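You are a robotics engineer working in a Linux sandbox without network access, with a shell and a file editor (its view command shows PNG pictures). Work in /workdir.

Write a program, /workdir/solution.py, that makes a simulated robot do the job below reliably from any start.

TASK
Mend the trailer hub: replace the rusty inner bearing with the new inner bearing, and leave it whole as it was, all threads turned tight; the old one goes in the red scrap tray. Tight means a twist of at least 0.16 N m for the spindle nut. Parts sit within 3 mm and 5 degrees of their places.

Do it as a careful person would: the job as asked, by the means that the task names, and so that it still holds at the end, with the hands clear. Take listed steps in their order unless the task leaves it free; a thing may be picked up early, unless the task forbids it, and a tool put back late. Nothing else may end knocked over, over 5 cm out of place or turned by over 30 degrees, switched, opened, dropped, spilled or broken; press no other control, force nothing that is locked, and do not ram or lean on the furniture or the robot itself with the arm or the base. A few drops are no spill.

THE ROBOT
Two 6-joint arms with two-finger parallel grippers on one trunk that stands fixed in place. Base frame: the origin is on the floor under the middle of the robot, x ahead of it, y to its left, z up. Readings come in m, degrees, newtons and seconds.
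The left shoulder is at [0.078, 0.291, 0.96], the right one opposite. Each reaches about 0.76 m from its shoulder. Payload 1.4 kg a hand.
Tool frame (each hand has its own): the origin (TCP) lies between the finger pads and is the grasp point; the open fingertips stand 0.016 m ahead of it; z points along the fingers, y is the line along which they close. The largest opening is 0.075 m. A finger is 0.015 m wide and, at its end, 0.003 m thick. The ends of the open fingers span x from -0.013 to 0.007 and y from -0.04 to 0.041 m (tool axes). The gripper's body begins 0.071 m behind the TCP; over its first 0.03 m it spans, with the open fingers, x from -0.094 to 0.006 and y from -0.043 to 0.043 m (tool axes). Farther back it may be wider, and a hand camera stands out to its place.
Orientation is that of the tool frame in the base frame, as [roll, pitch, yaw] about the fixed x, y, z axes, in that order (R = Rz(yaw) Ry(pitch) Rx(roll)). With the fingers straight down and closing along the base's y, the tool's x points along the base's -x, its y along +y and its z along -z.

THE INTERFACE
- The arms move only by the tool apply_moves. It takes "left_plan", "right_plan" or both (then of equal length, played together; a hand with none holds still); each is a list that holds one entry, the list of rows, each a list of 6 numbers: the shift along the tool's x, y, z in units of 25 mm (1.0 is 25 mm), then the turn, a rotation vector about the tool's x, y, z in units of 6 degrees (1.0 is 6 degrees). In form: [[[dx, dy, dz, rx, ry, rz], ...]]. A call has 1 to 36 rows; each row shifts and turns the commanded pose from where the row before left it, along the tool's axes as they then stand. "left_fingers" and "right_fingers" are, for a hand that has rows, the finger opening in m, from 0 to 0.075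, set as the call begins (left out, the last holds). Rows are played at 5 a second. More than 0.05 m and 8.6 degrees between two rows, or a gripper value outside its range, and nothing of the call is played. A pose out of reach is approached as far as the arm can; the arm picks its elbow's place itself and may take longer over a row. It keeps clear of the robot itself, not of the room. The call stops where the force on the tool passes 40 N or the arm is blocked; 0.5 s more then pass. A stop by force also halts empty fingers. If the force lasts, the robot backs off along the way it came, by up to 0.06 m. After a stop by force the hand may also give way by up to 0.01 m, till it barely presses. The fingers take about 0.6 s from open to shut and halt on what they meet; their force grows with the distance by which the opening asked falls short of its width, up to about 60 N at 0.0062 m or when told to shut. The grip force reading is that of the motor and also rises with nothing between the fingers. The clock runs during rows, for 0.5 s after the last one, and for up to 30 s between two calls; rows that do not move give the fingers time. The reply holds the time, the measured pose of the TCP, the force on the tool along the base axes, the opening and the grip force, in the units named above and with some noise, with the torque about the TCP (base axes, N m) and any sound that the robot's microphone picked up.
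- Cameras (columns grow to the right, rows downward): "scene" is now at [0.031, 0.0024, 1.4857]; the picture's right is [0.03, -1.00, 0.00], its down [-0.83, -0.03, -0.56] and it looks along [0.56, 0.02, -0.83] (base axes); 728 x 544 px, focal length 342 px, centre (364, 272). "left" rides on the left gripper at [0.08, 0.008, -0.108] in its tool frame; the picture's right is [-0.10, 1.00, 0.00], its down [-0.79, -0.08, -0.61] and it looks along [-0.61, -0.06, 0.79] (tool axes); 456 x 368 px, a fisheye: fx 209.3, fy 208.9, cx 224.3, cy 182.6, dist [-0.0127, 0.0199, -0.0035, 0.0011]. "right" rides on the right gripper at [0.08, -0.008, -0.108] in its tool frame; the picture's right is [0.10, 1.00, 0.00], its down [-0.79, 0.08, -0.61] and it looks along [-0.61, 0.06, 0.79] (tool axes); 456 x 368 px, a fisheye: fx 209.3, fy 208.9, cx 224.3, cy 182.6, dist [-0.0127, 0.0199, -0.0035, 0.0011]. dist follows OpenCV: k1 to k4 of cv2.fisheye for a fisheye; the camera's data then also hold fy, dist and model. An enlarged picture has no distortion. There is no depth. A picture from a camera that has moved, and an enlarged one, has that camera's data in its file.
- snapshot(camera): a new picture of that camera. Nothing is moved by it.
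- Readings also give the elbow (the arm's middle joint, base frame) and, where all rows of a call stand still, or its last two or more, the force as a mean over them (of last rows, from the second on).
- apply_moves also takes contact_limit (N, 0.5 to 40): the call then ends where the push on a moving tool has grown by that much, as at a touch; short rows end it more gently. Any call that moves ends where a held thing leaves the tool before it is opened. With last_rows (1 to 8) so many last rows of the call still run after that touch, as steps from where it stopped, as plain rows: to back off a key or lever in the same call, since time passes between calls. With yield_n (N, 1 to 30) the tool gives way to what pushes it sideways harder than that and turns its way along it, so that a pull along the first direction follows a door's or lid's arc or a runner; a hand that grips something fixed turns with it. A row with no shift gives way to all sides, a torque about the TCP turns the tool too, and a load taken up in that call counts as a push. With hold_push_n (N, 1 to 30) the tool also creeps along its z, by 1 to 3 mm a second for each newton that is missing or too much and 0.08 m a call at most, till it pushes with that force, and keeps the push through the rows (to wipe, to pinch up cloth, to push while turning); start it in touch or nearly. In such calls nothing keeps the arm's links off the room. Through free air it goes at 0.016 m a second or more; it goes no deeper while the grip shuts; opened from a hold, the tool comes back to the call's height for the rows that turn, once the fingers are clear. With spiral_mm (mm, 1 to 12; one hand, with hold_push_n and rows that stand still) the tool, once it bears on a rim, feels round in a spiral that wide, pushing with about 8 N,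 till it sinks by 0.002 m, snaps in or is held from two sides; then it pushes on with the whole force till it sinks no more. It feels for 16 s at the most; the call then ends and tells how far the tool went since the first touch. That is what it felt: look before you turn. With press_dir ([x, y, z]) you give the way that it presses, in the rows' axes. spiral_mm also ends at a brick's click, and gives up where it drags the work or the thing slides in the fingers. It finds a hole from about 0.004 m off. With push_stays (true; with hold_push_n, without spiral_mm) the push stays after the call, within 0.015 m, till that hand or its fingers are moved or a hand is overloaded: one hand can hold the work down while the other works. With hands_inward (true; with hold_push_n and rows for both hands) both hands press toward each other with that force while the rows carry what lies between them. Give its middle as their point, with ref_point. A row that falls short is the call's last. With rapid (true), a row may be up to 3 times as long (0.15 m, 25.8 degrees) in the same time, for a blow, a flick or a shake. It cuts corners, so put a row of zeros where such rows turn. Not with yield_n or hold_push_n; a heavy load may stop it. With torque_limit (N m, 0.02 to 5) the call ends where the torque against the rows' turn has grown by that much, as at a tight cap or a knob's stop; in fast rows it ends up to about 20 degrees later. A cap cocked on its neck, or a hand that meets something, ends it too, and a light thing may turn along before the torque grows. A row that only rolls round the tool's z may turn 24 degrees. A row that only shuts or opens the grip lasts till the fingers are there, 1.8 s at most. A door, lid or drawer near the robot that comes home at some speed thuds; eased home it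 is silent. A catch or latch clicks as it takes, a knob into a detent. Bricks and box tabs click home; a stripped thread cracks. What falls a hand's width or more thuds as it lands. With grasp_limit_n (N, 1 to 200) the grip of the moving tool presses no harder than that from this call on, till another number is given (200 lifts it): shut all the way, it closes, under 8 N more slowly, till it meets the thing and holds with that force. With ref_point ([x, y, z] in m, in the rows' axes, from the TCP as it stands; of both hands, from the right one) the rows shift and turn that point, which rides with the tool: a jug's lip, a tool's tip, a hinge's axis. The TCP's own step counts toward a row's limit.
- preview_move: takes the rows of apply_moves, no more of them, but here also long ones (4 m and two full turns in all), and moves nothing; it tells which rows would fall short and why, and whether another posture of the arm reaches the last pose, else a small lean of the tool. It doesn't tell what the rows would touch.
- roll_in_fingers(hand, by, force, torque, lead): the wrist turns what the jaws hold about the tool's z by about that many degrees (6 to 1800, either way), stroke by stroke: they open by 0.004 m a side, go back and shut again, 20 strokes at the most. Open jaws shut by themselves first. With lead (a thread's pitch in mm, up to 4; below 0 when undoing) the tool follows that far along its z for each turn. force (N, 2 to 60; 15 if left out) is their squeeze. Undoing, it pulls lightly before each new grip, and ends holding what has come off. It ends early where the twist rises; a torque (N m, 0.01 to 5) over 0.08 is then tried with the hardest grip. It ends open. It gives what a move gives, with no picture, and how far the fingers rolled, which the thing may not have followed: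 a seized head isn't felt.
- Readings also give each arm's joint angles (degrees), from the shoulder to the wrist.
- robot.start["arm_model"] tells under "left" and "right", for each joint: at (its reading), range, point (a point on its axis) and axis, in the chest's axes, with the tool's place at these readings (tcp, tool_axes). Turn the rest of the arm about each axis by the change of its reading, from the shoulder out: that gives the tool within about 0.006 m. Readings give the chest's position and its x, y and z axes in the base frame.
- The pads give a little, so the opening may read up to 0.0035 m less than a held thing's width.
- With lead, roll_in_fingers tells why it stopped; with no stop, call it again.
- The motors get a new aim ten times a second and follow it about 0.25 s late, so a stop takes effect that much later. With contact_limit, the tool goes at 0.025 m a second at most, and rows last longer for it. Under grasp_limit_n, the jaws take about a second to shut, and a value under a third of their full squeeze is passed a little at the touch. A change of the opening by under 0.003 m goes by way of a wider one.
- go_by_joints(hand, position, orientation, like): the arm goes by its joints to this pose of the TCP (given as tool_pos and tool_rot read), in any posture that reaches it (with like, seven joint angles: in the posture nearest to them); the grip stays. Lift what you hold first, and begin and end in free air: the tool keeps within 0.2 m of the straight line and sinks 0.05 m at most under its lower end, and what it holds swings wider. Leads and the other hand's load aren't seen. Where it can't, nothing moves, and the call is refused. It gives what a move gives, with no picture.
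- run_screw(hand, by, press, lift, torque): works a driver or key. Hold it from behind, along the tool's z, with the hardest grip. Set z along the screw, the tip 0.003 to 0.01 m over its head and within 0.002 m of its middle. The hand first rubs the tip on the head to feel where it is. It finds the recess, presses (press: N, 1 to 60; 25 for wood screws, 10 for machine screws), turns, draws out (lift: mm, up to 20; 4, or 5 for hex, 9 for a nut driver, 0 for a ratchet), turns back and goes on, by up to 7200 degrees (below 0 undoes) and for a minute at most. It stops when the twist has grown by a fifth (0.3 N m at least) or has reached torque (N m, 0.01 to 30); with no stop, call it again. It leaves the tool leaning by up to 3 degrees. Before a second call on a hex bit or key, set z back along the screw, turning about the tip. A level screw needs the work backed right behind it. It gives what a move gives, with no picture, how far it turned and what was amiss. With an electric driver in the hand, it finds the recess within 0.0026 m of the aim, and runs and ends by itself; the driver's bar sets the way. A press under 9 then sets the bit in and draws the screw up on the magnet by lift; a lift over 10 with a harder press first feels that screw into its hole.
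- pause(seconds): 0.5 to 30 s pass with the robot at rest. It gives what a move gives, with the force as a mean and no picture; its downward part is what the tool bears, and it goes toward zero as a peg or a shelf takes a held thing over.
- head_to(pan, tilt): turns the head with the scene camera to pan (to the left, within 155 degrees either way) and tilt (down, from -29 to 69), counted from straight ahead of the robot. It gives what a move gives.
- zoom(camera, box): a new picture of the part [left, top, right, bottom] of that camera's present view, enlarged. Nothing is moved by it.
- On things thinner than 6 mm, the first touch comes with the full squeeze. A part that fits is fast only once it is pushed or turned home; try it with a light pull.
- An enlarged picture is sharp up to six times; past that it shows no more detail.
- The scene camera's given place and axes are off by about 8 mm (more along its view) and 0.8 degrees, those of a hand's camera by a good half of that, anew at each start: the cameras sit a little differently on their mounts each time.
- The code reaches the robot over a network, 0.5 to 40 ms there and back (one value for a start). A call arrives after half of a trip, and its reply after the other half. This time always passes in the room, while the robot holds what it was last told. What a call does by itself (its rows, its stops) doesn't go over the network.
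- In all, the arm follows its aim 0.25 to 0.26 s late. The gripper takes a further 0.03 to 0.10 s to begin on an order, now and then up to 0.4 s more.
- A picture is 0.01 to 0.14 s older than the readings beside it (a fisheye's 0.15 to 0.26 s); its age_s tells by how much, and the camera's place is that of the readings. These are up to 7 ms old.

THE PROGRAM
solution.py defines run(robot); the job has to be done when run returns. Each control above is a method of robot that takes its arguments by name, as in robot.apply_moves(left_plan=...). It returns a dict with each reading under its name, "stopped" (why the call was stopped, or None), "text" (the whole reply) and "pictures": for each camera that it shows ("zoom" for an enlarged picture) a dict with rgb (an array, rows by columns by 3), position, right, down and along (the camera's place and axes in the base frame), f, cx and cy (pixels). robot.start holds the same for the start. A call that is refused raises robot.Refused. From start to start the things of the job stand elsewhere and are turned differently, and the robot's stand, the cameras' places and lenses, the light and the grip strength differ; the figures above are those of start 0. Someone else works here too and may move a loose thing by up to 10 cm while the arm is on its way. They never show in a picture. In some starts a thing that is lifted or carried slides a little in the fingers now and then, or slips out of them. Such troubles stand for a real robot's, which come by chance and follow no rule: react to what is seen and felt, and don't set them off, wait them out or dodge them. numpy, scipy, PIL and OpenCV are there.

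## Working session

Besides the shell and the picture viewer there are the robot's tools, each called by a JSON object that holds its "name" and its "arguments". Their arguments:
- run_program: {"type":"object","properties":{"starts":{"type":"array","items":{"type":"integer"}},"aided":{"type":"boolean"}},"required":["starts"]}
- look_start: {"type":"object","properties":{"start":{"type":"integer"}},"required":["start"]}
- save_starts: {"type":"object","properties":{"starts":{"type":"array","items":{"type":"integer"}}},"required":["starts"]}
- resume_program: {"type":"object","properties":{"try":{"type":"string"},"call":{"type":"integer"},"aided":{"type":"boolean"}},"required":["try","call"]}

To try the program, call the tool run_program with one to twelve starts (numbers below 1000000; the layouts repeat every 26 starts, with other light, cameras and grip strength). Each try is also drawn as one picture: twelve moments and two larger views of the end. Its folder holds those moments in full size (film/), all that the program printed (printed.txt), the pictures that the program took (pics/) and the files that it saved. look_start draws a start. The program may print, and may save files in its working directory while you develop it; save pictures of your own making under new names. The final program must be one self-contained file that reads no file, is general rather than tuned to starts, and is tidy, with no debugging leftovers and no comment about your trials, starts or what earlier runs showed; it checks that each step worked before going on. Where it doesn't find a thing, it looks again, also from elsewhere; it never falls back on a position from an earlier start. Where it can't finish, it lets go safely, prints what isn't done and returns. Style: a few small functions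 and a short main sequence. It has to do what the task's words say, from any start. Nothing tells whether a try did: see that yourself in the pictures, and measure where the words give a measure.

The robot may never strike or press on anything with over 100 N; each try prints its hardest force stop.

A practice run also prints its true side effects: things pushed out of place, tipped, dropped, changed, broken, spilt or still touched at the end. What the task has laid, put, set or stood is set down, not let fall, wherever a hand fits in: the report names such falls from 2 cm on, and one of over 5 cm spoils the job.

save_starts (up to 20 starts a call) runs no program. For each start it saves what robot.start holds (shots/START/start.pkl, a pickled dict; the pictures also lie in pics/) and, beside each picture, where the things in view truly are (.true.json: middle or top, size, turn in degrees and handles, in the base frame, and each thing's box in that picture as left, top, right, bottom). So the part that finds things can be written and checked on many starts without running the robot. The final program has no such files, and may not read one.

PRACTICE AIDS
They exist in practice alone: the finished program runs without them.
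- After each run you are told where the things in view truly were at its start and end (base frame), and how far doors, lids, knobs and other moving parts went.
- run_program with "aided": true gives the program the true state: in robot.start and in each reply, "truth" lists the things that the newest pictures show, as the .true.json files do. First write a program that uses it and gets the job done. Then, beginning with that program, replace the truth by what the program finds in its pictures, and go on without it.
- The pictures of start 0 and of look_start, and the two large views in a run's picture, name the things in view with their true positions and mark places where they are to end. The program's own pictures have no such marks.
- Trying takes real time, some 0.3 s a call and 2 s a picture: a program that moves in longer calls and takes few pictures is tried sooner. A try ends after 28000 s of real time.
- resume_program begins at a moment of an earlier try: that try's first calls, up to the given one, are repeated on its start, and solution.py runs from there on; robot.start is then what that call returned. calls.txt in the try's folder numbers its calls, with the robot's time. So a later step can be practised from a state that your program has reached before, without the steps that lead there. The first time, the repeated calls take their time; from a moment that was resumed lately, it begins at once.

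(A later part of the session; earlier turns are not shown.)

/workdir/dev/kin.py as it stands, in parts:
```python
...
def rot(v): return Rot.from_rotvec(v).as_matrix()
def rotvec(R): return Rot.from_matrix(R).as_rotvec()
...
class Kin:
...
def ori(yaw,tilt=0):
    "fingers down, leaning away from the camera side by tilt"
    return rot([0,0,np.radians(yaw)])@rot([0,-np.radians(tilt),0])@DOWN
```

```bash
cd /workdir; cut -c1-330 runs/004*/printed.txt | head -80; ls runs/004*/pics | grep png| tr '\n' ' '
```

```text
t 0.8 cmd [0.2936 0.1603 1.0264] err [ 0.  -0.1  0. ] [0. 0. 0.] F [0.0, -0.3, -0.1] [-0.03, 0.01, 0.03] [26.7, 9.2, 0.0, 84.0, 86.7, 90.1, 26.7] None [] 0.6
t: 0.8
left_tool_pos: [0.2936, 0.1602, 1.0264]
left_tool_rot: [180.0, 0.2, 179.9]
left_wrist_force: [0.0, -0.3, -0.1]
left_mean force: [0.06, -0.27, 0.51]
left_wrist_torque: [-0.03, 0.01, 0.03]
left_width: 0.075
left_grasp_force: 0.1
left_joint angles: [26.7, 9.2, 0.0, 84.0, 86.7, 90.1, 26.7]
left_elbow: [0.1161, 0.2719, 1.2211]
right_tool_pos: [0.2505, -0.1097, 1.0266]
right_tool_rot: [-179.9, 0.1, -179.8]
right_wrist_force: [0.1, -0.5, -0.9]
right_mean force: [0.06, -0.36, -0.13]
right_wrist_torque: [0.0, 0.02, -0.02]
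right_width: 0.075
right_grasp_force: 0.0
right_joint angles: [39.1, 7.3, 0.0, 86.1, 86.5, 90.1, 38.9]
right_elbow: [0.102, -0.2661, 1.222]
left joints allow a turn about the tool's z of: [150.0, -90.0]
chest position: [0.0, -0.0, 0.96]
chest axes: [[1.0, 0.0, 0.0], [0.0, 1.0, 0.0], [0.0, 0.0, 1.0]]
head pan, tilt: [1.8, 56.0]
dict_keys(['stopped', 'text', 't', 'left_tool_pos', 'left_tool_rot', 'left_wrist_force', 'left_mean force', 'left_wrist_torque', 'left_width', 'left_grasp_force', 'left_joint angles', 'left_elbow', 'right_tool_pos', 'right_tool_rot', 'right_wrist_force', 'right_mean force', 'right_wrist_torque', 'right_width', 'right_grasp_force
t 3.1 cmd [0.5  0.13 0.95] err [-0.8  0.3 -1.5] [0.07 0.19 0.4 ] F [-4.3, 1.3, -1.0] [-0.04, 0.06, 0.02] [21.2, 31.4, 0.0, 72.3, 51.5, 90.3, 0.5] None [] 1.3
t 3.8 cmd [0.5  0.13 0.95] err [-0.8  0.4 -1.4] [0.16 0.15 0.44] F [-3.5, -0.3, -1.3] [0.0, 0.04, 0.02] [21.2, 31.4, 0.0, 72.3, 51.5, 90.3, 0.5] None [] 0.4
t: 6.4
left_tool_pos: [0.4993, 0.1304, 0.9487]
left_tool_rot: [179.9, 24.8, 159.4]
left_wrist_force: [-2.1, 0.8, 1.1]
left_mean force: [-1.97, 0.51, -0.46]
left_wrist_torque: [0.01, -0.04, 0.01]
left_width: 0.075
left_grasp_force: 0.1
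left_joint angles: [21.1, 31.4, 0.0, 72.3, 51.5, 90.3, 0.5]
left_elbow: [0.2071, 0.243, 1.185]
right_tool_pos: [0.2505, -0.1096, 1.0266]
right_tool_rot: [-179.9, 0.1, -179.8]
right_wrist_force: [0.6, -0.1, -0.5]
right_mean force: [-0.42, -0.11, -0.3]
right_wrist_torque: [0.03, -0.01, -0.02]
right_width: 0.075
right_grasp_force: 0.0
right_joint angles: [39.1, 7.3, 0.0, 86.1, 86.5, 90.1, 38.9]
right_elbow: [0.102, -0.2661, 1.222]
chest position: [0.0, -0.0, 0.96]
chest axes: [[1.0, 0.0, 0.0], [0.0, 1.0, 0.0], [0.0, 0.0, 1.0]]
head pan, tilt: [1.8, 56.0]
t 7.1 cmd [0.5   0.131 0.95 ] err [-0.7 -0.4 -1.1] [0.16 0.15 0.44] F [0.8, -1.0, -0.9] [0.0, 0.02, 0.01] [21.1, 31.4, 0.0, 72.3, 51.5, 90.3, 0.5] None [] 0.7
t 7.8 cmd [0.5   0.132 0.95 ] err [ 0.3  0.  -0.7] [0.12 0.06 0.44] F [-0.9, 0.0, -0.1] [0.02, -0.03, 0.01] [20.9, 31.4, 0.0, 72.2, 51.5, 90.2, 0.3] None [] 0.3
t 8.6 cmd [0.5   0.133 0.95 ] err [-0.3  0.3 -0.8] [0.16 0.15 0.44] F [-0.6, 0.4, -0.4] [-0.01, 0.0, 0.03] [20.8, 31.3, 0.0, 72.4, 51.5, 90.2, 0.2] None [] 0.4
t 9.3 cmd [0.5   0.134 0.95 ] err [-0.2 -0.6 -0.8] [0.16 0.15 0.54] F [-0.2, -0.3, -0.9] [0.02, -0.02, 0.02] [20.8, 31.3, 0.0, 72.4, 51.5, 90.2, 0.2] None [] 0.4
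t 10.0 cmd [0.5   0.136 0.95 ] err [ 0.2 -0.6 -0.6] [0.16 0.15 0.44] F [1.4, -1.4, -0.8] [0.02, 0.0, 0.0] [20.5, 31.2, 0.0, 72.4, 51.5, 90.1, -0.1] None [] 0.3
t 10.8 cmd [0.5   0.138 0.95 ] err [ 0.8 -0.4  0. ] [0.16 0.15 0.44] F [2.0, -1.2, 0.3] [0.03, 0.02, 0.03] [20.2, 31.1, 0.0, 72.5, 51.5, 89.9, -0.4] None [] 0.3
t 11.5 cmd [0.5   0.136 0.95 ] err [ 1.1 -0.1  0.5] [ 0.08 -0.03  0.24] F [-2.3, 0.7, -0.4] [0.03, -0.03, -0.02] [20.4, 31.2, 0.0, 72.3, 51.5, 89.9, -0.3] None [] 0.3
t 12.2 cmd [0.5   0.134 0.95 ] err [0.7 0.4 0.9] [ 0.08 -0.03  0.24] F [-3.1, 0.6, -0.9] [0.01, 0.03, -0.02] [20.6, 31.2, 0.0, 72.2, 51.6, 90.0, -0.2] None [] 0.5
t 13.0 cmd [0.5   0.132 0.95 ] err [1.1 0.7 0.8] [-0.   0.   0.1] F [-2.3, 1.6, -0.3] [-0.01, -0.03, 0.01] [20.8, 31.5, 0.0, 71.9, 51.6, 90.0, -0.1] None [] 0.3
t 13.7 cmd [0.5  0.13 0.95] err [ 0.9 -0.3  0.3] [-0.12 -0.06  0.06] F [2.4, 0.3, 1.4] [0.03, 0.01, 0.01] [21.1, 31.6, 0.0, 71.7, 51.6, 90.0, 0.1] None [] 0.4
t 14.4 cmd [0.5   0.128 0.95 ] err [1.  0.1 0.5] [-0.12 -0.06 -0.04] F [-2.7, 1.3, -0.3] [0.02, -0.04, -0.03] [21.3, 31.8, 0.0, 71.5, 51.6, 90.0, 0.3] None [] 0.3
t 15.2 cmd [0.5   0.126 0.95 ] err [0.7 0.5 0.1] [-0.12 -0.06 -0.04] F [-0.3, 0.9, 0.0] [0.0, -0.03, -0.04] [21.5, 31.9, 0.0, 71.4, 51.7, 90.1, 0.5] None [] 0.4
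t 15.9 cmd [0.5   0.126 0.952] err [0.7 0.  0. ] [-0.12 -0.06 -0.04] F [-2.5, 2.1, -1.9] [-0.03, -0.03, 0.0] [21.6, 31.9, 0.0, 71.0, 52.1, 90.1, 0.5] None [] 0.4
t 16.6 cmd [0.5   0.126 0.954] err [ 0.5  0.2 -1.1] [-0.08  0.03 -0.04] F [-1.7, 0.6, -0.6] [-0.02, -0.02, -0.02] [21.5, 31.9, 0.0, 70.8, 52.4, 90.1, 0.5] None [] 0.4
t 17.4 cmd [0.5   0.126 0.956] err [ 0.7 -0.4  0.1] [-0.16 -0.15 -0.04] F [0.3, -0.5, -0.9] [-0.05, -0.01, -0.03] [21.6, 31.8, 0.0, 70.2, 52.8, 90.1, 0.6] None [] 0.7
t 18.1 cmd [0.5   0.126 0.958] err [-0.2 -0.8 -0.5] [-0.12 -0.06 -0.04] F [-0.8, 1.5, -1.5] [-0.02, -0.05, 0.03] [21.7, 31.8, 0.0, 69.8, 53.3, 90.1, 0.6] None [] 0.3
t 18.9 cmd [0.5   0.126 0.96 ] err [ 0.3 -0.2 -0.8] [-0.12 -0.06  0.06] F [-0.7, 1.3, -0.7] [0.01, 0.0, 0.01] [21.6, 31.8, 0.0, 69.3, 53.8, 90.1, 0.6] None [] 0.4
t 19.6 cmd [0.5   0.126 0.962] err [ 0.3 -0.4 -0.2] [-0.16 -0.15 -0.04] F [-2.5, 0.8, -0.5] [-0.01, -0.02, -0.05] [21.6, 31.9, 0.0, 68.8, 54.2, 90.1, 0.6] None [] 0.5
t 20.3 cmd [0.5   0.126 0.96 ] err [ 0.1 -0.4  0.6] [-0.12 -0.06  0.06] F [-1.0, 1.2, 0.2] [-0.01, 0.03, -0.02] [21.6, 31.9, 0.0, 69.0, 54.1, 90.1, 0.6] None [] 0.3
t 21.1 cmd [0.5   0.126 0.958] err [-0.6  0.  -0.1] [-0.05  0.13 -0.04] F [0.7, -0.5, 0.5] [-0.02, 0.02, 0.01] [21.6, 31.9, 0.0, 69.5, 53.7, 90.1, 0.6] None [] 0.3
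t 21.8 cmd [0.5   0.126 0.956] err [-1.1  0.1 -0.6] [ 0.02  0.31 -0.04] F [-1.5, 1.1, 0.2] [0.01, 0.01, 0.0] [21.6, 31.9, 0.0, 70.1, 53.3, 90.1, 0.6] None [] 0.3
t 22.5 cmd [0.5   0.126 0.954] err [-0.8  0.   0.8] [-0.05  0.13 -0.04] F [0.5, -0.5, 0.8] [-0.03, 0.03, -0.03] [21.6, 31.9, 0.0, 70.3, 53.0, 90.1, 0.6] None [] 0.6
t 23.3 cmd [0.5   0.126 0.952] err [-0.8  0.2 -0.5] [-0.01  0.22 -0.04] F [1.8, -0.8, 0.9] [-0.01, 0.05, -0.05] [21.6, 31.8, 0.0, 71.0, 52.4, 90.1, 0.6] None [] 0.3
t 24.0 cmd [0.5   0.126 0.95 ] err [-1.   0.1 -0.6] [-0.01  0.22 -0.04] F [4.9, -1.6, 0.9] [0.04, -0.02, -0.05] [21.6, 31.8, 0.0, 71.6, 51.8, 90.2, 0.6] None [] 0.3
t 25.1 cmd [0.54  0.115 0.9  ] err [-0.8  1.6 -0.4] [ 0.  -0.   0.3] F [-4.2, 1.9, -0.8] [-0.02, -0.02, 0.02] [20.9, 43.0, 0.0, 64.6, 47.4, 90.1, 0.2] None [] 0.5
{'position': array([0.4316, 0.1656, 0.9644]), 'right': array([0.4355, 0.8992, 0.0412]), 'down': array([ 0.399 , -0.2339,  0.8866]), 'along': array([ 0.807 , -0.3698, -0.4606]), 'f': 106.3, 'cx': 227.8, 'cy': 227.8, 'age_s': 0.247, 'rgb': (456, 456, 3)}
{'position': array([0.4316, 0.1656, 0.9644]), 'right': array([0.4355, 0.8992, 0.0412]), 'down': array([ 0.399 , -0.2339,  0.8866]), 'along': array([ 0.807 , -0.3697, -0.4606]), 'f': 342.7, 'cx': 226.1, 'cy': 228.0, 'age_s': 0.221, 'rgb': (456, 456, 3)}
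dict_keys(['stopped', 'text', 'taken', 'truth', 'pictures']) taken
{'stopped': None, 'text': "left hand would fall short: row 2 (row 2: the arm can't take that pose from this posture; short by 0.055 m and 0.0 degrees; no clear posture reaches the last pose from here; it does with the tool turned by [10.0, -27.0, 9.0] degrees about the base axes)", 'left hand would fall short': "row 2 (row 2: th
Traceback (most recent call last):
000_left.png 000_right.png 000_scene.png 034_zoom.png 035_zoom.png 036_left.png 
```

```bash
cd /workdir; cat > dev/mont.py <<'EOF'
import sys
from PIL import Image, ImageDraw
def mont(files,out='/tmp/m.png',cols=3,scale=1.0):
    ims=[Image.open(f).convert('RGB') for f in files]
    ims=[i.resize((int(i.width*scale),int(i.height*scale)),Image.LANCZOS) if scale!=1 else i for i in ims]
    w=max(i.width for i in ims);h=max(i.height for i in ims); cols=min(cols,len(ims))
    W=Image.new('RGB',(w*cols,h*((len(ims)+cols-1)//cols)))
    for k,(i,f) in enumerate(zip(ims,files)):
        ImageDraw.Draw(i).text((2,2),f.split('/')[-1],fill=(255,255,0))
        W.paste(i,(w*(k%cols),h*(k//cols)))
    W.save(out)
if __name__=='__main__':
    mont(sys.argv[3:],cols=int(sys.argv[1]),scale=float(sys.argv[2]))
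EOF
python3 dev/mont.py 3 1 runs/004*/pics/03*.png
```

```text
(no output)
```

View /tmp/m.png

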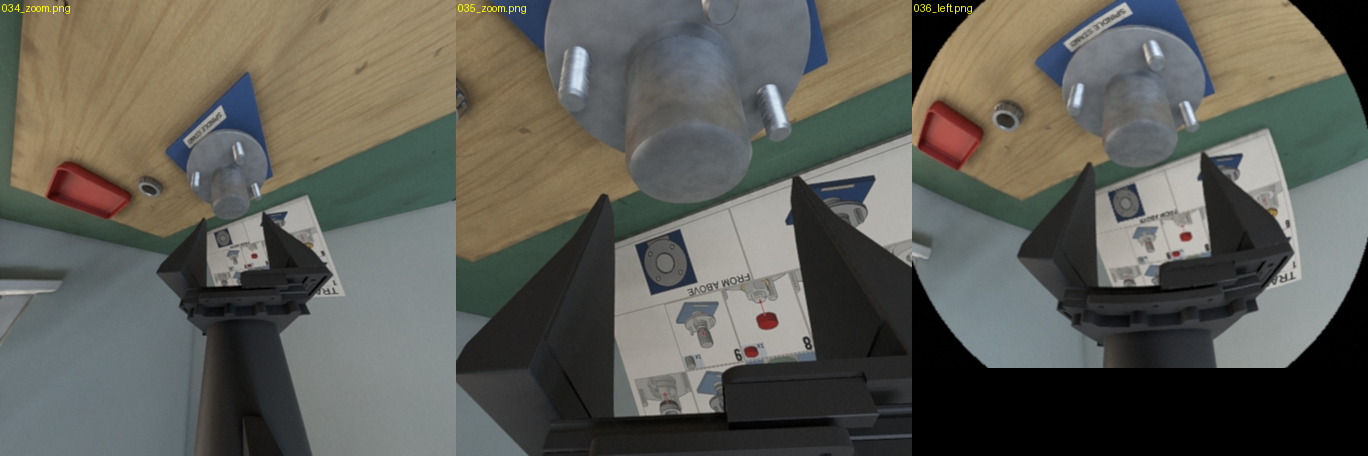

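```bash
cd /workdir; cat > dev/vis.py <<'EOF'
import json, numpy as np, cv2
from PIL import Image
from kin import *
def load(f):
    d=json.load(open(f.replace('.png','.json'))); d['rgb']=np.array(Image.open(f).convert('RGB')); return d
def cam(d):
    R=np.array([d['right'],d['down'],d['along']]).T
    return np.array(d['position']),Rot.from_matrix(R).as_matrix()
def proj(d,X,pose=None):
    p,R=pose or cam(d); Y=(np.asarray(X)-p)@R
    if d.get('model')=='fisheye':
        r=np.hypot(Y[...,0],Y[...,1]); th=np.arctan2(r,Y[...,2]); k=d['dist']
        td=th*(1+k[0]*th**2+k[1]*th**4+k[2]*th**6+k[3]*th**8); s=td/np.maximum(r,1e-9)
        return np.stack([d['cx']+d['f']*s*Y[...,0],d['cy']+d['fy']*s*Y[...,1]],-1)
    return np.stack([d['cx']+d['f']*Y[...,0]/Y[...,2],d['cy']+d['f']*Y[...,1]/Y[...,2]],-1)
def circle(c,r,z,n=100):
    a=np.linspace(0,2*np.pi,n); return np.c_[c[0]+r*np.cos(a),c[1]+r*np.sin(a),np.full(n,z)]
def rect(c,a,b,z,n=30):
    P=np.array([[-a,-b],[a,-b],[a,b],[-a,b],[-a,-b]])/2+c[:2]
    return np.vstack([np.c_[np.linspace(P[i],P[i+1],n),np.full(n,z)] for i in range(4)])
def draw(d,curves,pose=None,s=2,col=(255,0,255)):
    im=cv2.resize(d['rgb'],None,fx=s,fy=s,interpolation=cv2.INTER_CUBIC)
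    for C in curves:
        for u in proj(d,C,pose):
            if np.abs(u).max()<5000: cv2.circle(im,(int(u[0]*s),int(u[1]*s)),1,col,-1)
    return im
EOF
cat > /tmp/t.py <<'EOF'
import sys; sys.path.insert(0,'/workdir/dev')
from vis import *
c=np.array([.54,.115])
C=[circle(c,.0275,.87),circle(c,.066,.812),rect(c,.15,.15,.761),rect([.505,.115],.33,.8,.749,60),circle([.492,-.052],.0225,.749,20)]
ims=[draw(load('runs/004_start0/pics/'+f),C,s=1.5) for f in ['034_zoom.png','035_zoom.png']]
d=load('runs/001_start0/pics/006_zoom.png'); ims.append(draw(d,C,s=684/544)[:684,:700])
Image.fromarray(np.hstack(ims)).save('/tmp/m.png')
EOF
python3 /tmp/t.py
```

```text
(no output)
```

View /tmp/m.png

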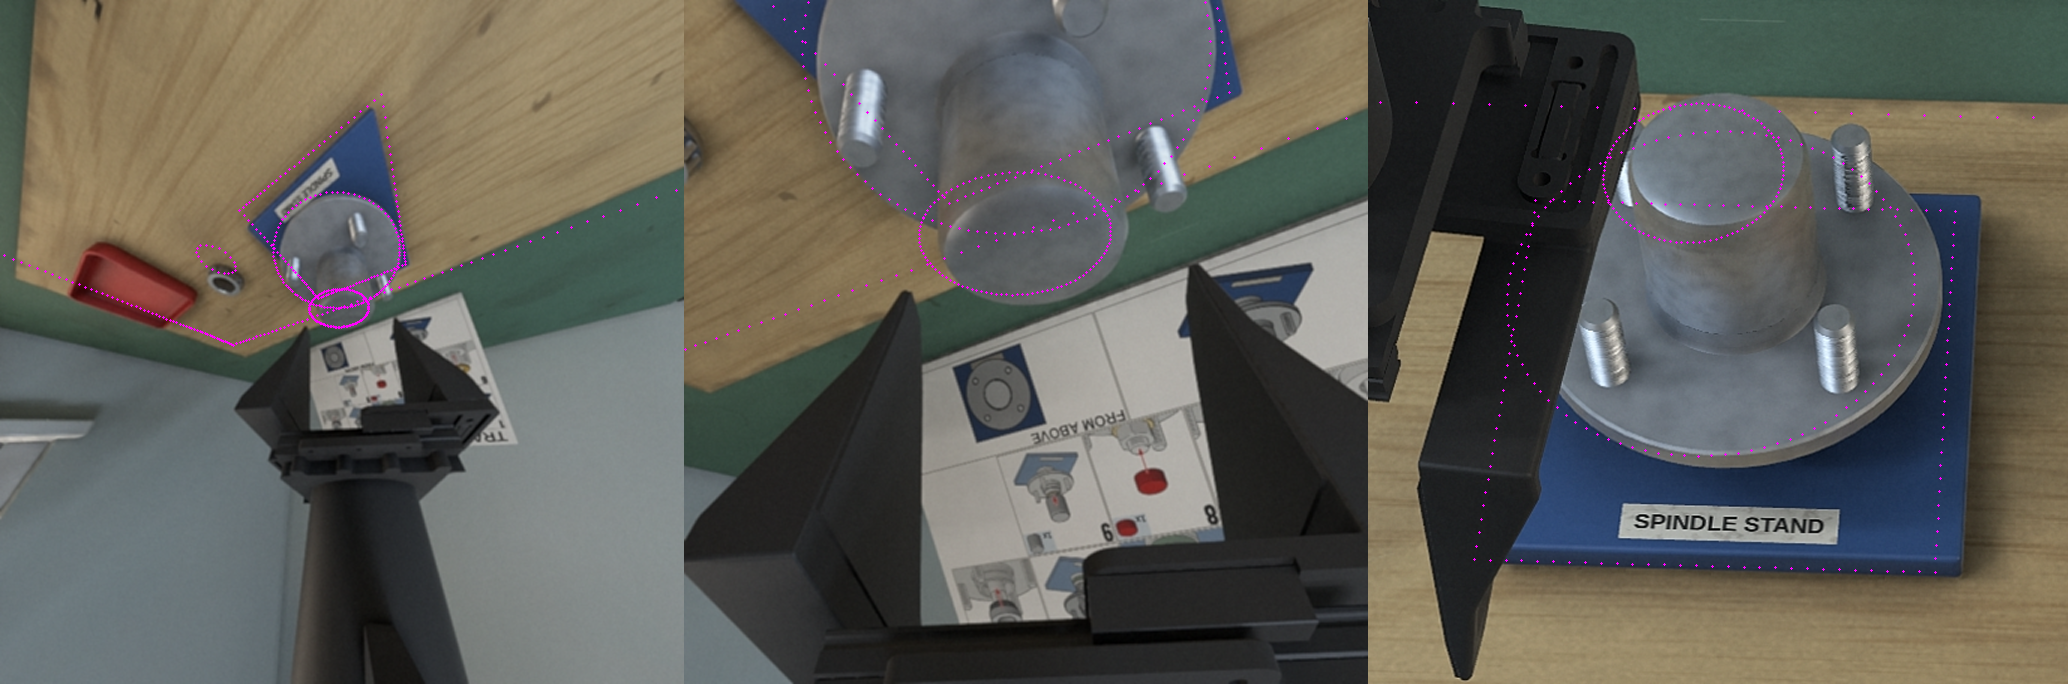

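```bash
cd /workdir; cat > dev/exp2.py <<'EOF'
import time,pickle
np.set_printoptions(precision=4,suppress=True,linewidth=200)
def pose(r,h): return np.array(r[h+'_tool_pos']), Rot.from_euler('xyz',r[h+'_tool_rot'],degrees=True).as_matrix()
def rows_to(p0,R0,p1,R1,step=.025,ang=6,n=None):
    w=rotvec(R0.T@R1)
    n=n or int(max(1,np.ceil(np.linalg.norm(p1-p0)/step),np.ceil(np.degrees(np.linalg.norm(w))/ang)))
    return [list(np.r_[(R0@rot(w*i/n)).T@(p1-p0)/n/.025,np.degrees(w)/n/6]) for i in range(n)]
def run(robot):
    r=robot.start
    c=[np.array(t['centre']) for t in r['truth'] if t['name']=='tall dust cap'][0]
    cur={h:pose(r,h) for h in ['left','right']}
    log=[]
    k=Kin(r,'left')
    def mv(h,p,R,**kw):
        rows=rows_to(*cur[h],np.array(p),R)+[[0]*6]*2
        r=robot.apply_moves(**{h+'_plan':[rows]},**kw); cur[h]=(np.array(p),R)
        mp,mR=pose(r,h)
        print('t',r['t'],'cmd',cur[h][0],'err',(mp-p)*1000,np.degrees(rotvec(mR@R.T)).round(2),'F',r[h+'_wrist_force'],r[h+'_joint angles'],r['stopped'])
        return r
    mv('right',[.3,-.33,.98],ori(0,0))
    az=np.degrees(np.arctan2(c[1]-.3,c[0]-.06))
    P=[(0,0,.95,0,25),(0,0,.90,0,25),(0,0,.90,0,35),(0,0,.90,0,18),(0,0,.90,20,22),(0,0,.90,-20,22),(0,0,.90,0,25),(.01,0,.9,0,25),(0,0,.9,0,25),(0,.01,.9,0,25),(0,0,.9,0,25),(0,0,.93,0,25),(-.04,0,.93,0,10),(-.07,0,.9,0,0),(-.07,0,.9,40,0),(-.05,0,.9,80,0),(-.01,0,.895,112,0),(-.05,0,.9,50,0),(-.07,0,.9,-20,0),(-.06,0,.9,-70,0),(-.01,0,.895,-112,0),(-.06,0,.9,-50,0),(-.1,.15,.85,0,10),(-.1,.2,.80,0,25),(0,.2,.80,0,25),(0,.2,.9,0,25),(0,0,.90,0,25)]
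    for dx,dy,z,yaw,tilt in P:
        r=mv('left',np.array([c[0]+dx,c[1]+dy,z]),ori(az+yaw,tilt))
        s=robot.snapshot(camera='left')['pictures']['left']
        zz=robot.zoom(camera='left',box=[110,10,340,240])['pictures']['zoom']
        log.append(dict(r={k:v for k,v in r.items() if k not in('truth','text')},fish=s,zoom=zz))
    for w in [.075,.05,.025,0]:
        r=robot.apply_moves(left_plan=[[[0]*6]*5],left_fingers=w)
        zz=robot.zoom(camera='left',box=[150,130,300,280])['pictures']['zoom']
        print(w,r['left_width'],r['left_grasp_force'])
        log.append(dict(r={k:v for k,v in r.items() if k not in('truth','text')},zoom=zz))
    pickle.dump(dict(start=robot.start,log=log),open('log.pkl','wb'))
EOF
cat dev/kin.py dev/exp2.py > solution.py
cat > /tmp/t.py <<'EOF'
import sys,pickle; sys.path.insert(0,'/workdir/dev')
from vis import *
np.set_printoptions(precision=4,suppress=True,linewidth=200)
for i in range(5):
    s=pickle.load(open(f'shots/{i}/start.pkl','rb'))
    p=np.array(s['left_tool_pos']);R=Rot.from_euler('xyz',s['left_tool_rot'],degrees=True).as_matrix()
    d=s['pictures']['left']; cp,cR=cam(d)
    print((cp-p)@R, (R.T@cR).ravel(), d['f'],d['fy'],d['cx'],d['cy'],d['dist'])
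EOF
python3 /tmp/t.py
```

```text
[ 0.0796  0.008  -0.1082] [-0.097  -0.7879 -0.6081  0.9953 -0.0774 -0.0585 -0.001  -0.6109  0.7917] 209.3 208.9 224.3 182.6 [-0.0127  0.0199 -0.0035  0.0011]
[ 0.0798  0.0077 -0.1083] [-0.098  -0.7864 -0.6098  0.9952 -0.0766 -0.0613  0.0015 -0.6129  0.7901] 209.3 208.9 224.3 182.6 [-0.0127  0.0199 -0.0035  0.0011]
[ 0.0797  0.008  -0.1082] [-0.0976 -0.7873 -0.6089  0.9952 -0.0777 -0.0591 -0.0008 -0.6117  0.7911] 209.3 208.9 224.3 182.6 [-0.0127  0.0199 -0.0035  0.0011]
[ 0.0795  0.0079 -0.1088] [-0.0972 -0.7876 -0.6085  0.9953 -0.0778 -0.0583 -0.0014 -0.6113  0.7914] 209.3 208.9 224.3 182.6 [-0.0127  0.0199 -0.0035  0.0011]
[ 0.0797  0.0078 -0.1082] [-0.0977 -0.7872 -0.609   0.9952 -0.0773 -0.0597 -0.     -0.6119  0.7909] 209.3 208.9 224.3 182.6 [-0.0127  0.0199 -0.0035  0.0011]
```

{"name": "run_program", "arguments": {"starts": [0,1,5], "aided": true}}

```text
start 0: the program ran to its end; ended at 65 s after 90 calls; force stops 0; side effects: none; picture: runs/005_start0/film.png
truly, at the start (base frame, m): new inner bearing middle [0.492, -0.052, 0.758], turned 95.0 degrees; four stud aluminum hub middle [0.54, 0.115, 0.805], turned -90.0 degrees; tall dust cap middle [0.54, 0.115, 0.843], turned -90.0 degrees; scrap top [0.435, -0.175, 0.753], turned -90.0 degrees; red scrap tray middle [0.435, -0.175, 0.761], turned -90.0 degrees; hub job board middle [0.505, 0.115, 0.748], turned -90.0 degrees; spindle stand middle [0.54, 0.115, 0.805], turned -90.0 degrees
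truly, at the end (base frame, m): new inner bearing middle [0.492, -0.052, 0.758], turned 95.0 degrees; four stud aluminum hub middle [0.54, 0.115, 0.805], turned -90.0 degrees; tall dust cap middle [0.54, 0.115, 0.843], turned -90.0 degrees; scrap top [0.435, -0.175, 0.753], turned -90.0 degrees; spindle stand middle [0.54, 0.115, 0.805], turned -90.0 degrees; hub job board middle [0.505, 0.115, 0.748], turned -90.0 degrees; red scrap tray middle [0.435, -0.175, 0.761], turned -90.0 degrees; hub leaflet middle [0.846, 0.059, 0.873], turned -90.0 degrees
.7] [0.11 0.28 0.08] F [2.1, -1.0, 0.1] [19.9, 42.7, 0.0, 65.2, 47.4, 89.5, -1.0] None
t 21.3 cmd [0.54  0.115 0.9  ] err [1.1 0.1 0.8] [-0.16 -0.15 -0.26] F [-3.2, 1.3, -1.0] [20.9, 43.3, 0.0, 63.8, 47.6, 89.7, -0.3] None
t 22.7 cmd [0.54  0.115 0.93 ] err [ 1.  -0.6 -0.8] [-0.16 -0.15 -0.26] F [-2.6, 1.0, -0.6] [21.0, 43.3, 0.0, 57.3, 54.1, 89.7, -0.3] None
t 24.3 cmd [0.5   0.115 0.93 ] err [-0.3  0.7 -1.3] [-0.    0.   -0.32] F [3.3, -0.7, 1.9] [22.7, 53.5, 0.0, 37.4, 79.1, 90.3, 1.3] None
t 25.8 cmd [0.47  0.115 0.9  ] err [ 6.4 -2.5 -1.9] [-0.45 -1.43 -0.32] F [1.8, 0.2, 0.1] [24.0, 58.7, 0.0, 35.5, 84.3, 90.2, 2.6] None
t 28.1 cmd [0.47  0.115 0.9  ] err [-0.6  0.4  0.3] [-0.   -0.   -0.12] F [-5.0, 2.0, -1.3] [20.7, 53.2, 0.0, 45.4, 81.5, 90.0, 39.5] None
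t 30.6 cmd [0.49  0.115 0.9  ] err [-1.4  0.  -1.3] [ 0.26  0.43 -0.52] F [-1.5, 0.5, -0.5] [18.1, 50.9, 0.0, 49.9, 79.6, 90.1, 76.6] None
t 32.8 cmd [0.53  0.115 0.895] err [ 0.7 -0.7  0.7] [ 0.1  -0.1  -0.22] F [-3.7, 0.6, -1.3] [16.8, 56.6, 0.0, 40.1, 83.2, 90.1, 107.5] None
t 36.0 cmd [0.49  0.115 0.9  ] err [13.2 -4.3 -1.1] [-1.12 -3.14  0.13] F [3.4, -0.8, -0.8] [19.2, 59.9, 0.0, 32.9, 83.8, 90.0, 48.3] None
t 39.4 cmd [0.47  0.115 0.9  ] err [ 5.7 -3.1 -1.3] [-0.56 -1.1  -0.02] F [0.5, 0.4, -1.4] [25.8, 58.4, 0.0, 36.0, 84.5, 89.9, -15.3] None
t 42.2 cmd [0.48  0.115 0.9  ] err [0.9 0.3 1.1] [-0.   -0.1  -0.02] F [-2.8, 0.9, -0.4] [28.6, 51.4, 0.0, 48.6, 80.0, 90.1, -62.5] None
t 44.6 cmd [0.53  0.115 0.895] err [-1.   0.6 -0.3] [ 0.21 -0.06  0.18] F [2.5, -0.3, 0.2] [26.3, 56.1, 0.0, 41.3, 82.6, 90.2, -106.6] None
t 47.8 cmd [0.48  0.115 0.9  ] err [-0.6  0.5  2. ] [-0.03  0.09 -0.22] F [-1.5, 0.1, -0.7] [27.5, 56.2, 0.0, 39.4, 84.4, 90.0, -43.8] None
t 50.6 cmd [0.44  0.265 0.85 ] err [-0.3 -0.8  1.6] [ 0.2   0.24 -0.41] F [1.9, -1.1, -0.4] [6.1, 29.4, 0.0, 96.3, 44.9, 87.6, -15.2] None
t 52.2 cmd [0.44  0.315 0.8  ] err [-0.9  0.5  1.7] [0.11 0.28 0.18] F [0.9, -0.2, -0.1] [-4.2, 24.5, 0.0, 118.8, 14.1, 79.8, -23.0] None
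t 54.0 cmd [0.54  0.315 0.8  ] err [0.2 0.3 3. ] [ 0.01 -0.22 -0.18] F [-2.4, 0.3, 0.5] [-3.3, 42.4, 0.0, 88.4, 26.0, 79.9, -22.5] None
t 55.8 cmd [0.54  0.315 0.9  ] err [ 0.  -0.3  1.3] [ 0.04  0.09 -0.12] F [-2.1, 0.7, -1.2] [-3.2, 35.7, 0.0, 76.2, 45.2, 80.0, -22.4] None
t 58.4 cmd [0.54  0.115 0.9  ] err [-1.  -0.3  0.8] [-0.12 -0.06 -0.26] F [-1.8, 0.7, -0.8] [21.1, 42.9, 0.0, 64.5, 47.4, 89.9, -0.1] None
0.075 0.075 0.2
0.05 0.0501 0.0
0.025 0.0249 0.1
0 0.0 46.7

start 1: the program ran to its end; ended at 64 s after 90 calls; force stops 0; side effects: none; picture: runs/005_start1/film.png
truly, at the start (base frame, m): new inner bearing middle [0.558, -0.084, 0.758], turned 45.0 degrees; four stud aluminum hub middle [0.49, 0.115, 0.805], turned -90.0 degrees; tall dust cap middle [0.49, 0.115, 0.843], turned -90.0 degrees; scrap top [0.407, -0.088, 0.753], turned 77.0 degrees; red scrap tray middle [0.407, -0.088, 0.761], turned 77.0 degrees; hub job board middle [0.455, 0.115, 0.748], turned -90.0 degrees; spindle stand middle [0.49, 0.115, 0.805], turned -90.0 degrees
truly, at the end (base frame, m): new inner bearing middle [0.558, -0.084, 0.758], turned 45.0 degrees; four stud aluminum hub middle [0.49, 0.115, 0.805], turned -90.0 degrees; tall dust cap middle [0.49, 0.115, 0.843], turned -90.0 degrees; scrap top [0.407, -0.088, 0.753], turned 77.0 degrees; spindle stand middle [0.49, 0.115, 0.805], turned -90.0 degrees; hub job board middle [0.455, 0.115, 0.748], turned -90.0 degrees; red scrap tray middle [0.407, -0.088, 0.761], turned 77.0 degrees; hub leaflet middle [0.815, 0.094, 0.873], turned -95.0 degrees
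-0.5 -1.  -1.5] [0.12 0.28 0.08] F [1.8, -0.7, -0.2] [22.2, 31.2, 0.0, 84.1, 40.0, 89.6, -0.9] None
t 20.7 cmd [0.49  0.115 0.9  ] err [ 1.3 -0.9  0.5] [-0.12 -0.06 -0.16] F [-2.5, 0.1, -0.5] [23.3, 31.9, 0.0, 82.7, 40.2, 89.8, -0.1] None
t 22.1 cmd [0.49  0.115 0.93 ] err [ 0.3 -0.6 -0.8] [-0.04  0.13 -0.26] F [0.7, -0.8, -0.9] [23.3, 31.0, 0.0, 77.5, 46.7, 89.8, -0.2] None
t 23.6 cmd [0.45  0.115 0.93 ] err [0.9 0.3 0. ] [ 0.05 -0.13 -0.1 ] F [-3.6, 1.1, -1.4] [25.3, 37.7, 0.0, 64.9, 67.4, 90.4, 1.8] None
t 24.9 cmd [0.42  0.115 0.9  ] err [0.8 0.6 0.5] [ 0.09 -0.04 -0.42] F [-1.9, 1.1, -0.1] [26.8, 42.2, 0.0, 64.9, 72.9, 90.1, 3.1] None
t 27.3 cmd [0.42  0.115 0.9  ] err [ 0.1 -0.8 -0.8] [ 0.26  0.18 -0.42] F [-0.3, -0.3, -0.7] [23.4, 39.6, 0.0, 69.6, 71.1, 90.2, 39.7] None
t 29.7 cmd [0.44  0.115 0.9  ] err [-0.3  0.5 -1.4] [ 0.28  0.42 -0.52] F [0.7, -1.8, -0.5] [20.2, 37.8, 0.0, 72.7, 69.9, 90.2, 76.4] None
t 31.8 cmd [0.48  0.115 0.895] err [-0.6 -0.1  0.8] [-0.01 -0.2  -0.52] F [-2.7, 0.3, 0.3] [18.6, 40.6, 0.0, 68.7, 70.5, 90.1, 106.8] None
t 35.0 cmd [0.44  0.115 0.9  ] err [0.4 0.  0.6] [ 0.22 -0.22  0.08] F [-1.6, 0.9, 0.5] [21.6, 42.5, 0.0, 64.3, 73.0, 90.3, 48.4] None
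t 38.3 cmd [0.42  0.115 0.9  ] err [-0.4 -0.1 -0.9] [0.06 0.36 0.08] F [0.4, 1.2, -0.1] [28.7, 42.1, 0.0, 65.4, 72.8, 89.9, -14.4] None
t 41.1 cmd [0.43  0.115 0.9  ] err [-0.3  0.  -0.4] [0.32 0.28 0.18] F [3.2, -1.0, 0.5] [32.0, 38.4, 0.0, 71.6, 70.5, 90.1, -61.1] None
t 43.4 cmd [0.48  0.115 0.895] err [-0.8 -1.2  1.8] [-0.   -0.28 -0.22] F [-1.1, 0.7, 2.0] [29.3, 40.7, 0.0, 68.3, 70.7, 90.2, -106.2] None
t 46.6 cmd [0.43  0.115 0.9  ] err [0.6 0.  0.5] [-0.12  0.07 -0.52] F [2.2, -1.7, 0.2] [30.6, 41.2, 0.0, 66.7, 72.2, 89.9, -43.1] None
t 49.3 cmd [0.39  0.265 0.85 ] err [-0.4  0.2  1.7] [ 0.09 -0.04 -0.2 ] F [2.2, 0.8, -0.3] [6.8, 19.3, 0.0, 111.1, 40.0, 87.2, -16.5] None
t 50.9 cmd [0.39  0.315 0.8  ] err [-0.3  1.1  1.9] [ 0.08 -0.04 -0.08] F [-2.2, -0.1, -0.2] [-5.3, 16.0, 0.0, 131.5, 10.2, 78.3, -26.4] None
t 52.6 cmd [0.49  0.315 0.8  ] err [0.4 1.  0.5] [-0.12 -0.28 -0.52] F [-1.7, 0.5, 0.1] [-4.1, 33.6, 0.0, 104.5, 19.2, 78.5, -25.5] None
t 54.4 cmd [0.49  0.315 0.9  ] err [1.2 0.5 0.1] [-0.12 -0.06 -0.46] F [0.0, -0.1, -0.7] [-4.0, 24.9, 0.0, 93.0, 39.6, 78.5, -25.4] None
t 56.9 cmd [0.49  0.115 0.9  ] err [-0.1  0.3  1.4] [-0.2  -0.24 -0.46] F [-1.7, 1.5, -0.7] [23.2, 31.3, 0.0, 83.4, 40.0, 89.6, -0.5] None
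0.075 0.075 0.0
0.05 0.05 0.0
0.025 0.025 0.0
0 0.0 41.1

start 5: the program ran to its end; ended at 67 s after 90 calls; force stops 0; side effects: none; picture: runs/005_start5/film.png
truly, at the start (base frame, m): new inner bearing middle [0.429, 0.031, 0.758], turned 49.0 degrees; four stud aluminum hub middle [0.54, 0.165, 0.805], turned -90.0 degrees; tall dust cap middle [0.54, 0.165, 0.843], turned -90.0 degrees; scrap top [0.566, -0.048, 0.753], turned 178.0 degrees; hub job board middle [0.505, 0.165, 0.748], turned -90.0 degrees; spindle stand middle [0.54, 0.165, 0.805], turned -90.0 degrees; red scrap tray middle [0.566, -0.048, 0.761], turned 178.0 degrees
truly, at the end (base frame, m): new inner bearing middle [0.429, 0.031, 0.758], turned 49.0 degrees; four stud aluminum hub middle [0.54, 0.165, 0.805], turned -90.0 degrees; tall dust cap middle [0.54, 0.165, 0.843], turned -90.0 degrees; scrap top [0.566, -0.048, 0.753], turned 178.0 degrees; spindle stand middle [0.54, 0.165, 0.805], turned -90.0 degrees; hub job board middle [0.505, 0.165, 0.748], turned -90.0 degrees; hub leaflet middle [0.793, 0.177, 0.873], turned -87.0 degrees; red scrap tray middle [0.566, -0.048, 0.761], turned 178.0 degrees
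0.21 0.03] F [1.8, -1.1, 0.5] [14.6, 39.1, 0.0, 71.5, 44.7, 89.7, -1.1] None
t 21.9 cmd [0.54  0.165 0.9  ] err [ 2.4 -0.6  0.3] [ 0.03 -0.22 -0.35] F [-1.9, 1.0, -0.6] [15.7, 39.5, 0.0, 70.4, 44.9, 90.0, -0.3] None
t 23.3 cmd [0.54  0.165 0.93 ] err [ 0.9  0.7 -1.6] [ 0.11  0.07 -0.15] F [-0.8, -0.4, -1.6] [15.6, 38.9, 0.0, 65.0, 51.2, 90.0, -0.3] None
t 24.9 cmd [0.5   0.165 0.93 ] err [ 0.9 -0.5  0.3] [ 0.07 -0.12  0.03] F [-4.0, 0.4, -0.7] [17.1, 46.8, 0.0, 49.2, 73.9, 90.3, 1.4] None
t 26.4 cmd [0.47  0.165 0.9  ] err [ 0.6  1.4 -1. ] [-0.01 -0.41 -0.09] F [-0.6, 0.4, 0.6] [17.9, 49.9, 0.0, 51.7, 78.0, 90.1, 2.0] None
t 28.8 cmd [0.47  0.165 0.9  ] err [ 0.3  0.3 -2.1] [ 0.06  0.36 -0.29] F [2.5, -0.2, 0.4] [14.5, 47.6, 0.0, 56.2, 76.6, 90.0, 38.5] None
t 31.2 cmd [0.49  0.165 0.9  ] err [-1.2 -0.5 -2.4] [ 0.09 -0.04 -0.29] F [-2.4, 0.1, -1.5] [12.1, 44.8, 0.0, 61.0, 74.1, 90.1, 76.1] None
t 33.5 cmd [0.53  0.165 0.895] err [-0.2 -0.9  1.2] [-0.17 -0.32 -0.29] F [-1.9, 0.0, -0.1] [11.2, 49.5, 0.0, 53.1, 77.1, 89.9, 107.2] None
t 36.7 cmd [0.49  0.165 0.9  ] err [-0.2  0.  -0.1] [-0.14  0.03  0.21] F [2.8, -0.4, 0.1] [13.3, 51.7, 0.0, 48.2, 80.0, 89.9, 47.7] None
t 40.1 cmd [0.47  0.165 0.9  ] err [-0.2  0.5  0.1] [-0.    0.    0.21] F [5.7, -2.5, 0.8] [19.8, 49.8, 0.0, 51.7, 78.6, 90.0, -15.8] None
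t 43.0 cmd [0.48  0.165 0.9  ] err [-0.2 -1.  -0.2] [0.09 0.11 0.21] F [2.7, -1.2, 0.0] [23.0, 45.5, 0.0, 59.4, 75.2, 90.1, -62.4] None
t 45.6 cmd [0.53  0.165 0.895] err [-0.6 -1.4  1.3] [-0.09 -0.44  0.01] F [-2.0, 1.1, -0.4] [21.2, 49.5, 0.0, 53.1, 77.0, 90.1, -106.5] None
t 48.8 cmd [0.48  0.165 0.9  ] err [ 0.2 -1.1  0. ] [ 0.09  0.04 -0.39] F [0.5, 0.4, -0.5] [21.9, 49.4, 0.0, 52.3, 78.3, 90.0, -44.1] None
t 51.7 cmd [0.44  0.315 0.85 ] err [ 0.2 -1.1  0.1] [ 0.27  0.24 -0.06] F [2.7, -0.9, -0.4] [-1.3, 29.3, 0.0, 96.7, 44.6, 87.3, -16.9] None
t 53.3 cmd [0.44  0.365 0.8  ] err [-1.2  1.  -0.1] [-0.15  0.14  0.32] F [0.9, 0.4, -0.2] [-12.0, 25.7, 0.0, 117.5, 14.4, 78.7, -25.1] None
t 55.1 cmd [0.54  0.365 0.8  ] err [-0.6  1.5  0.7] [-0.34 -0.22 -0.02] F [-2.5, -0.2, -0.8] [-9.5, 43.5, 0.0, 87.0, 26.5, 79.3, -23.0] None
t 57.0 cmd [0.54  0.365 0.9  ] err [-0.9 -0.6 -0.7] [-0.38  0.    0.04] F [0.1, -1.2, -0.3] [-9.3, 36.6, 0.0, 75.2, 45.4, 79.4, -22.8] None
t 59.6 cmd [0.54  0.165 0.9  ] err [-1.4  1.1  0.5] [-0.11 -0.07 -0.13] F [-4.9, 1.8, -0.9] [15.6, 38.5, 0.0, 72.1, 44.3, 89.9, -0.1] None
0.075 0.0751 0.1
0.05 0.05 0.1
0.025 0.025 0.1
0 0.0 40.2
```

```bash
cd /workdir; ls runs runs/005*
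```

```text
runs:
001_start0
004_start0
005_start0
005_start1
005_start5

runs/005_start0:
calls.txt
film
film.png
log.pkl
pics
printed.txt
solution.py

runs/005_start1:
calls.txt
film
film.png
log.pkl
pics
printed.txt
solution.py

runs/005_start5:
calls.txt
film
film.png
log.pkl
pics
printed.txt
solution.py
```

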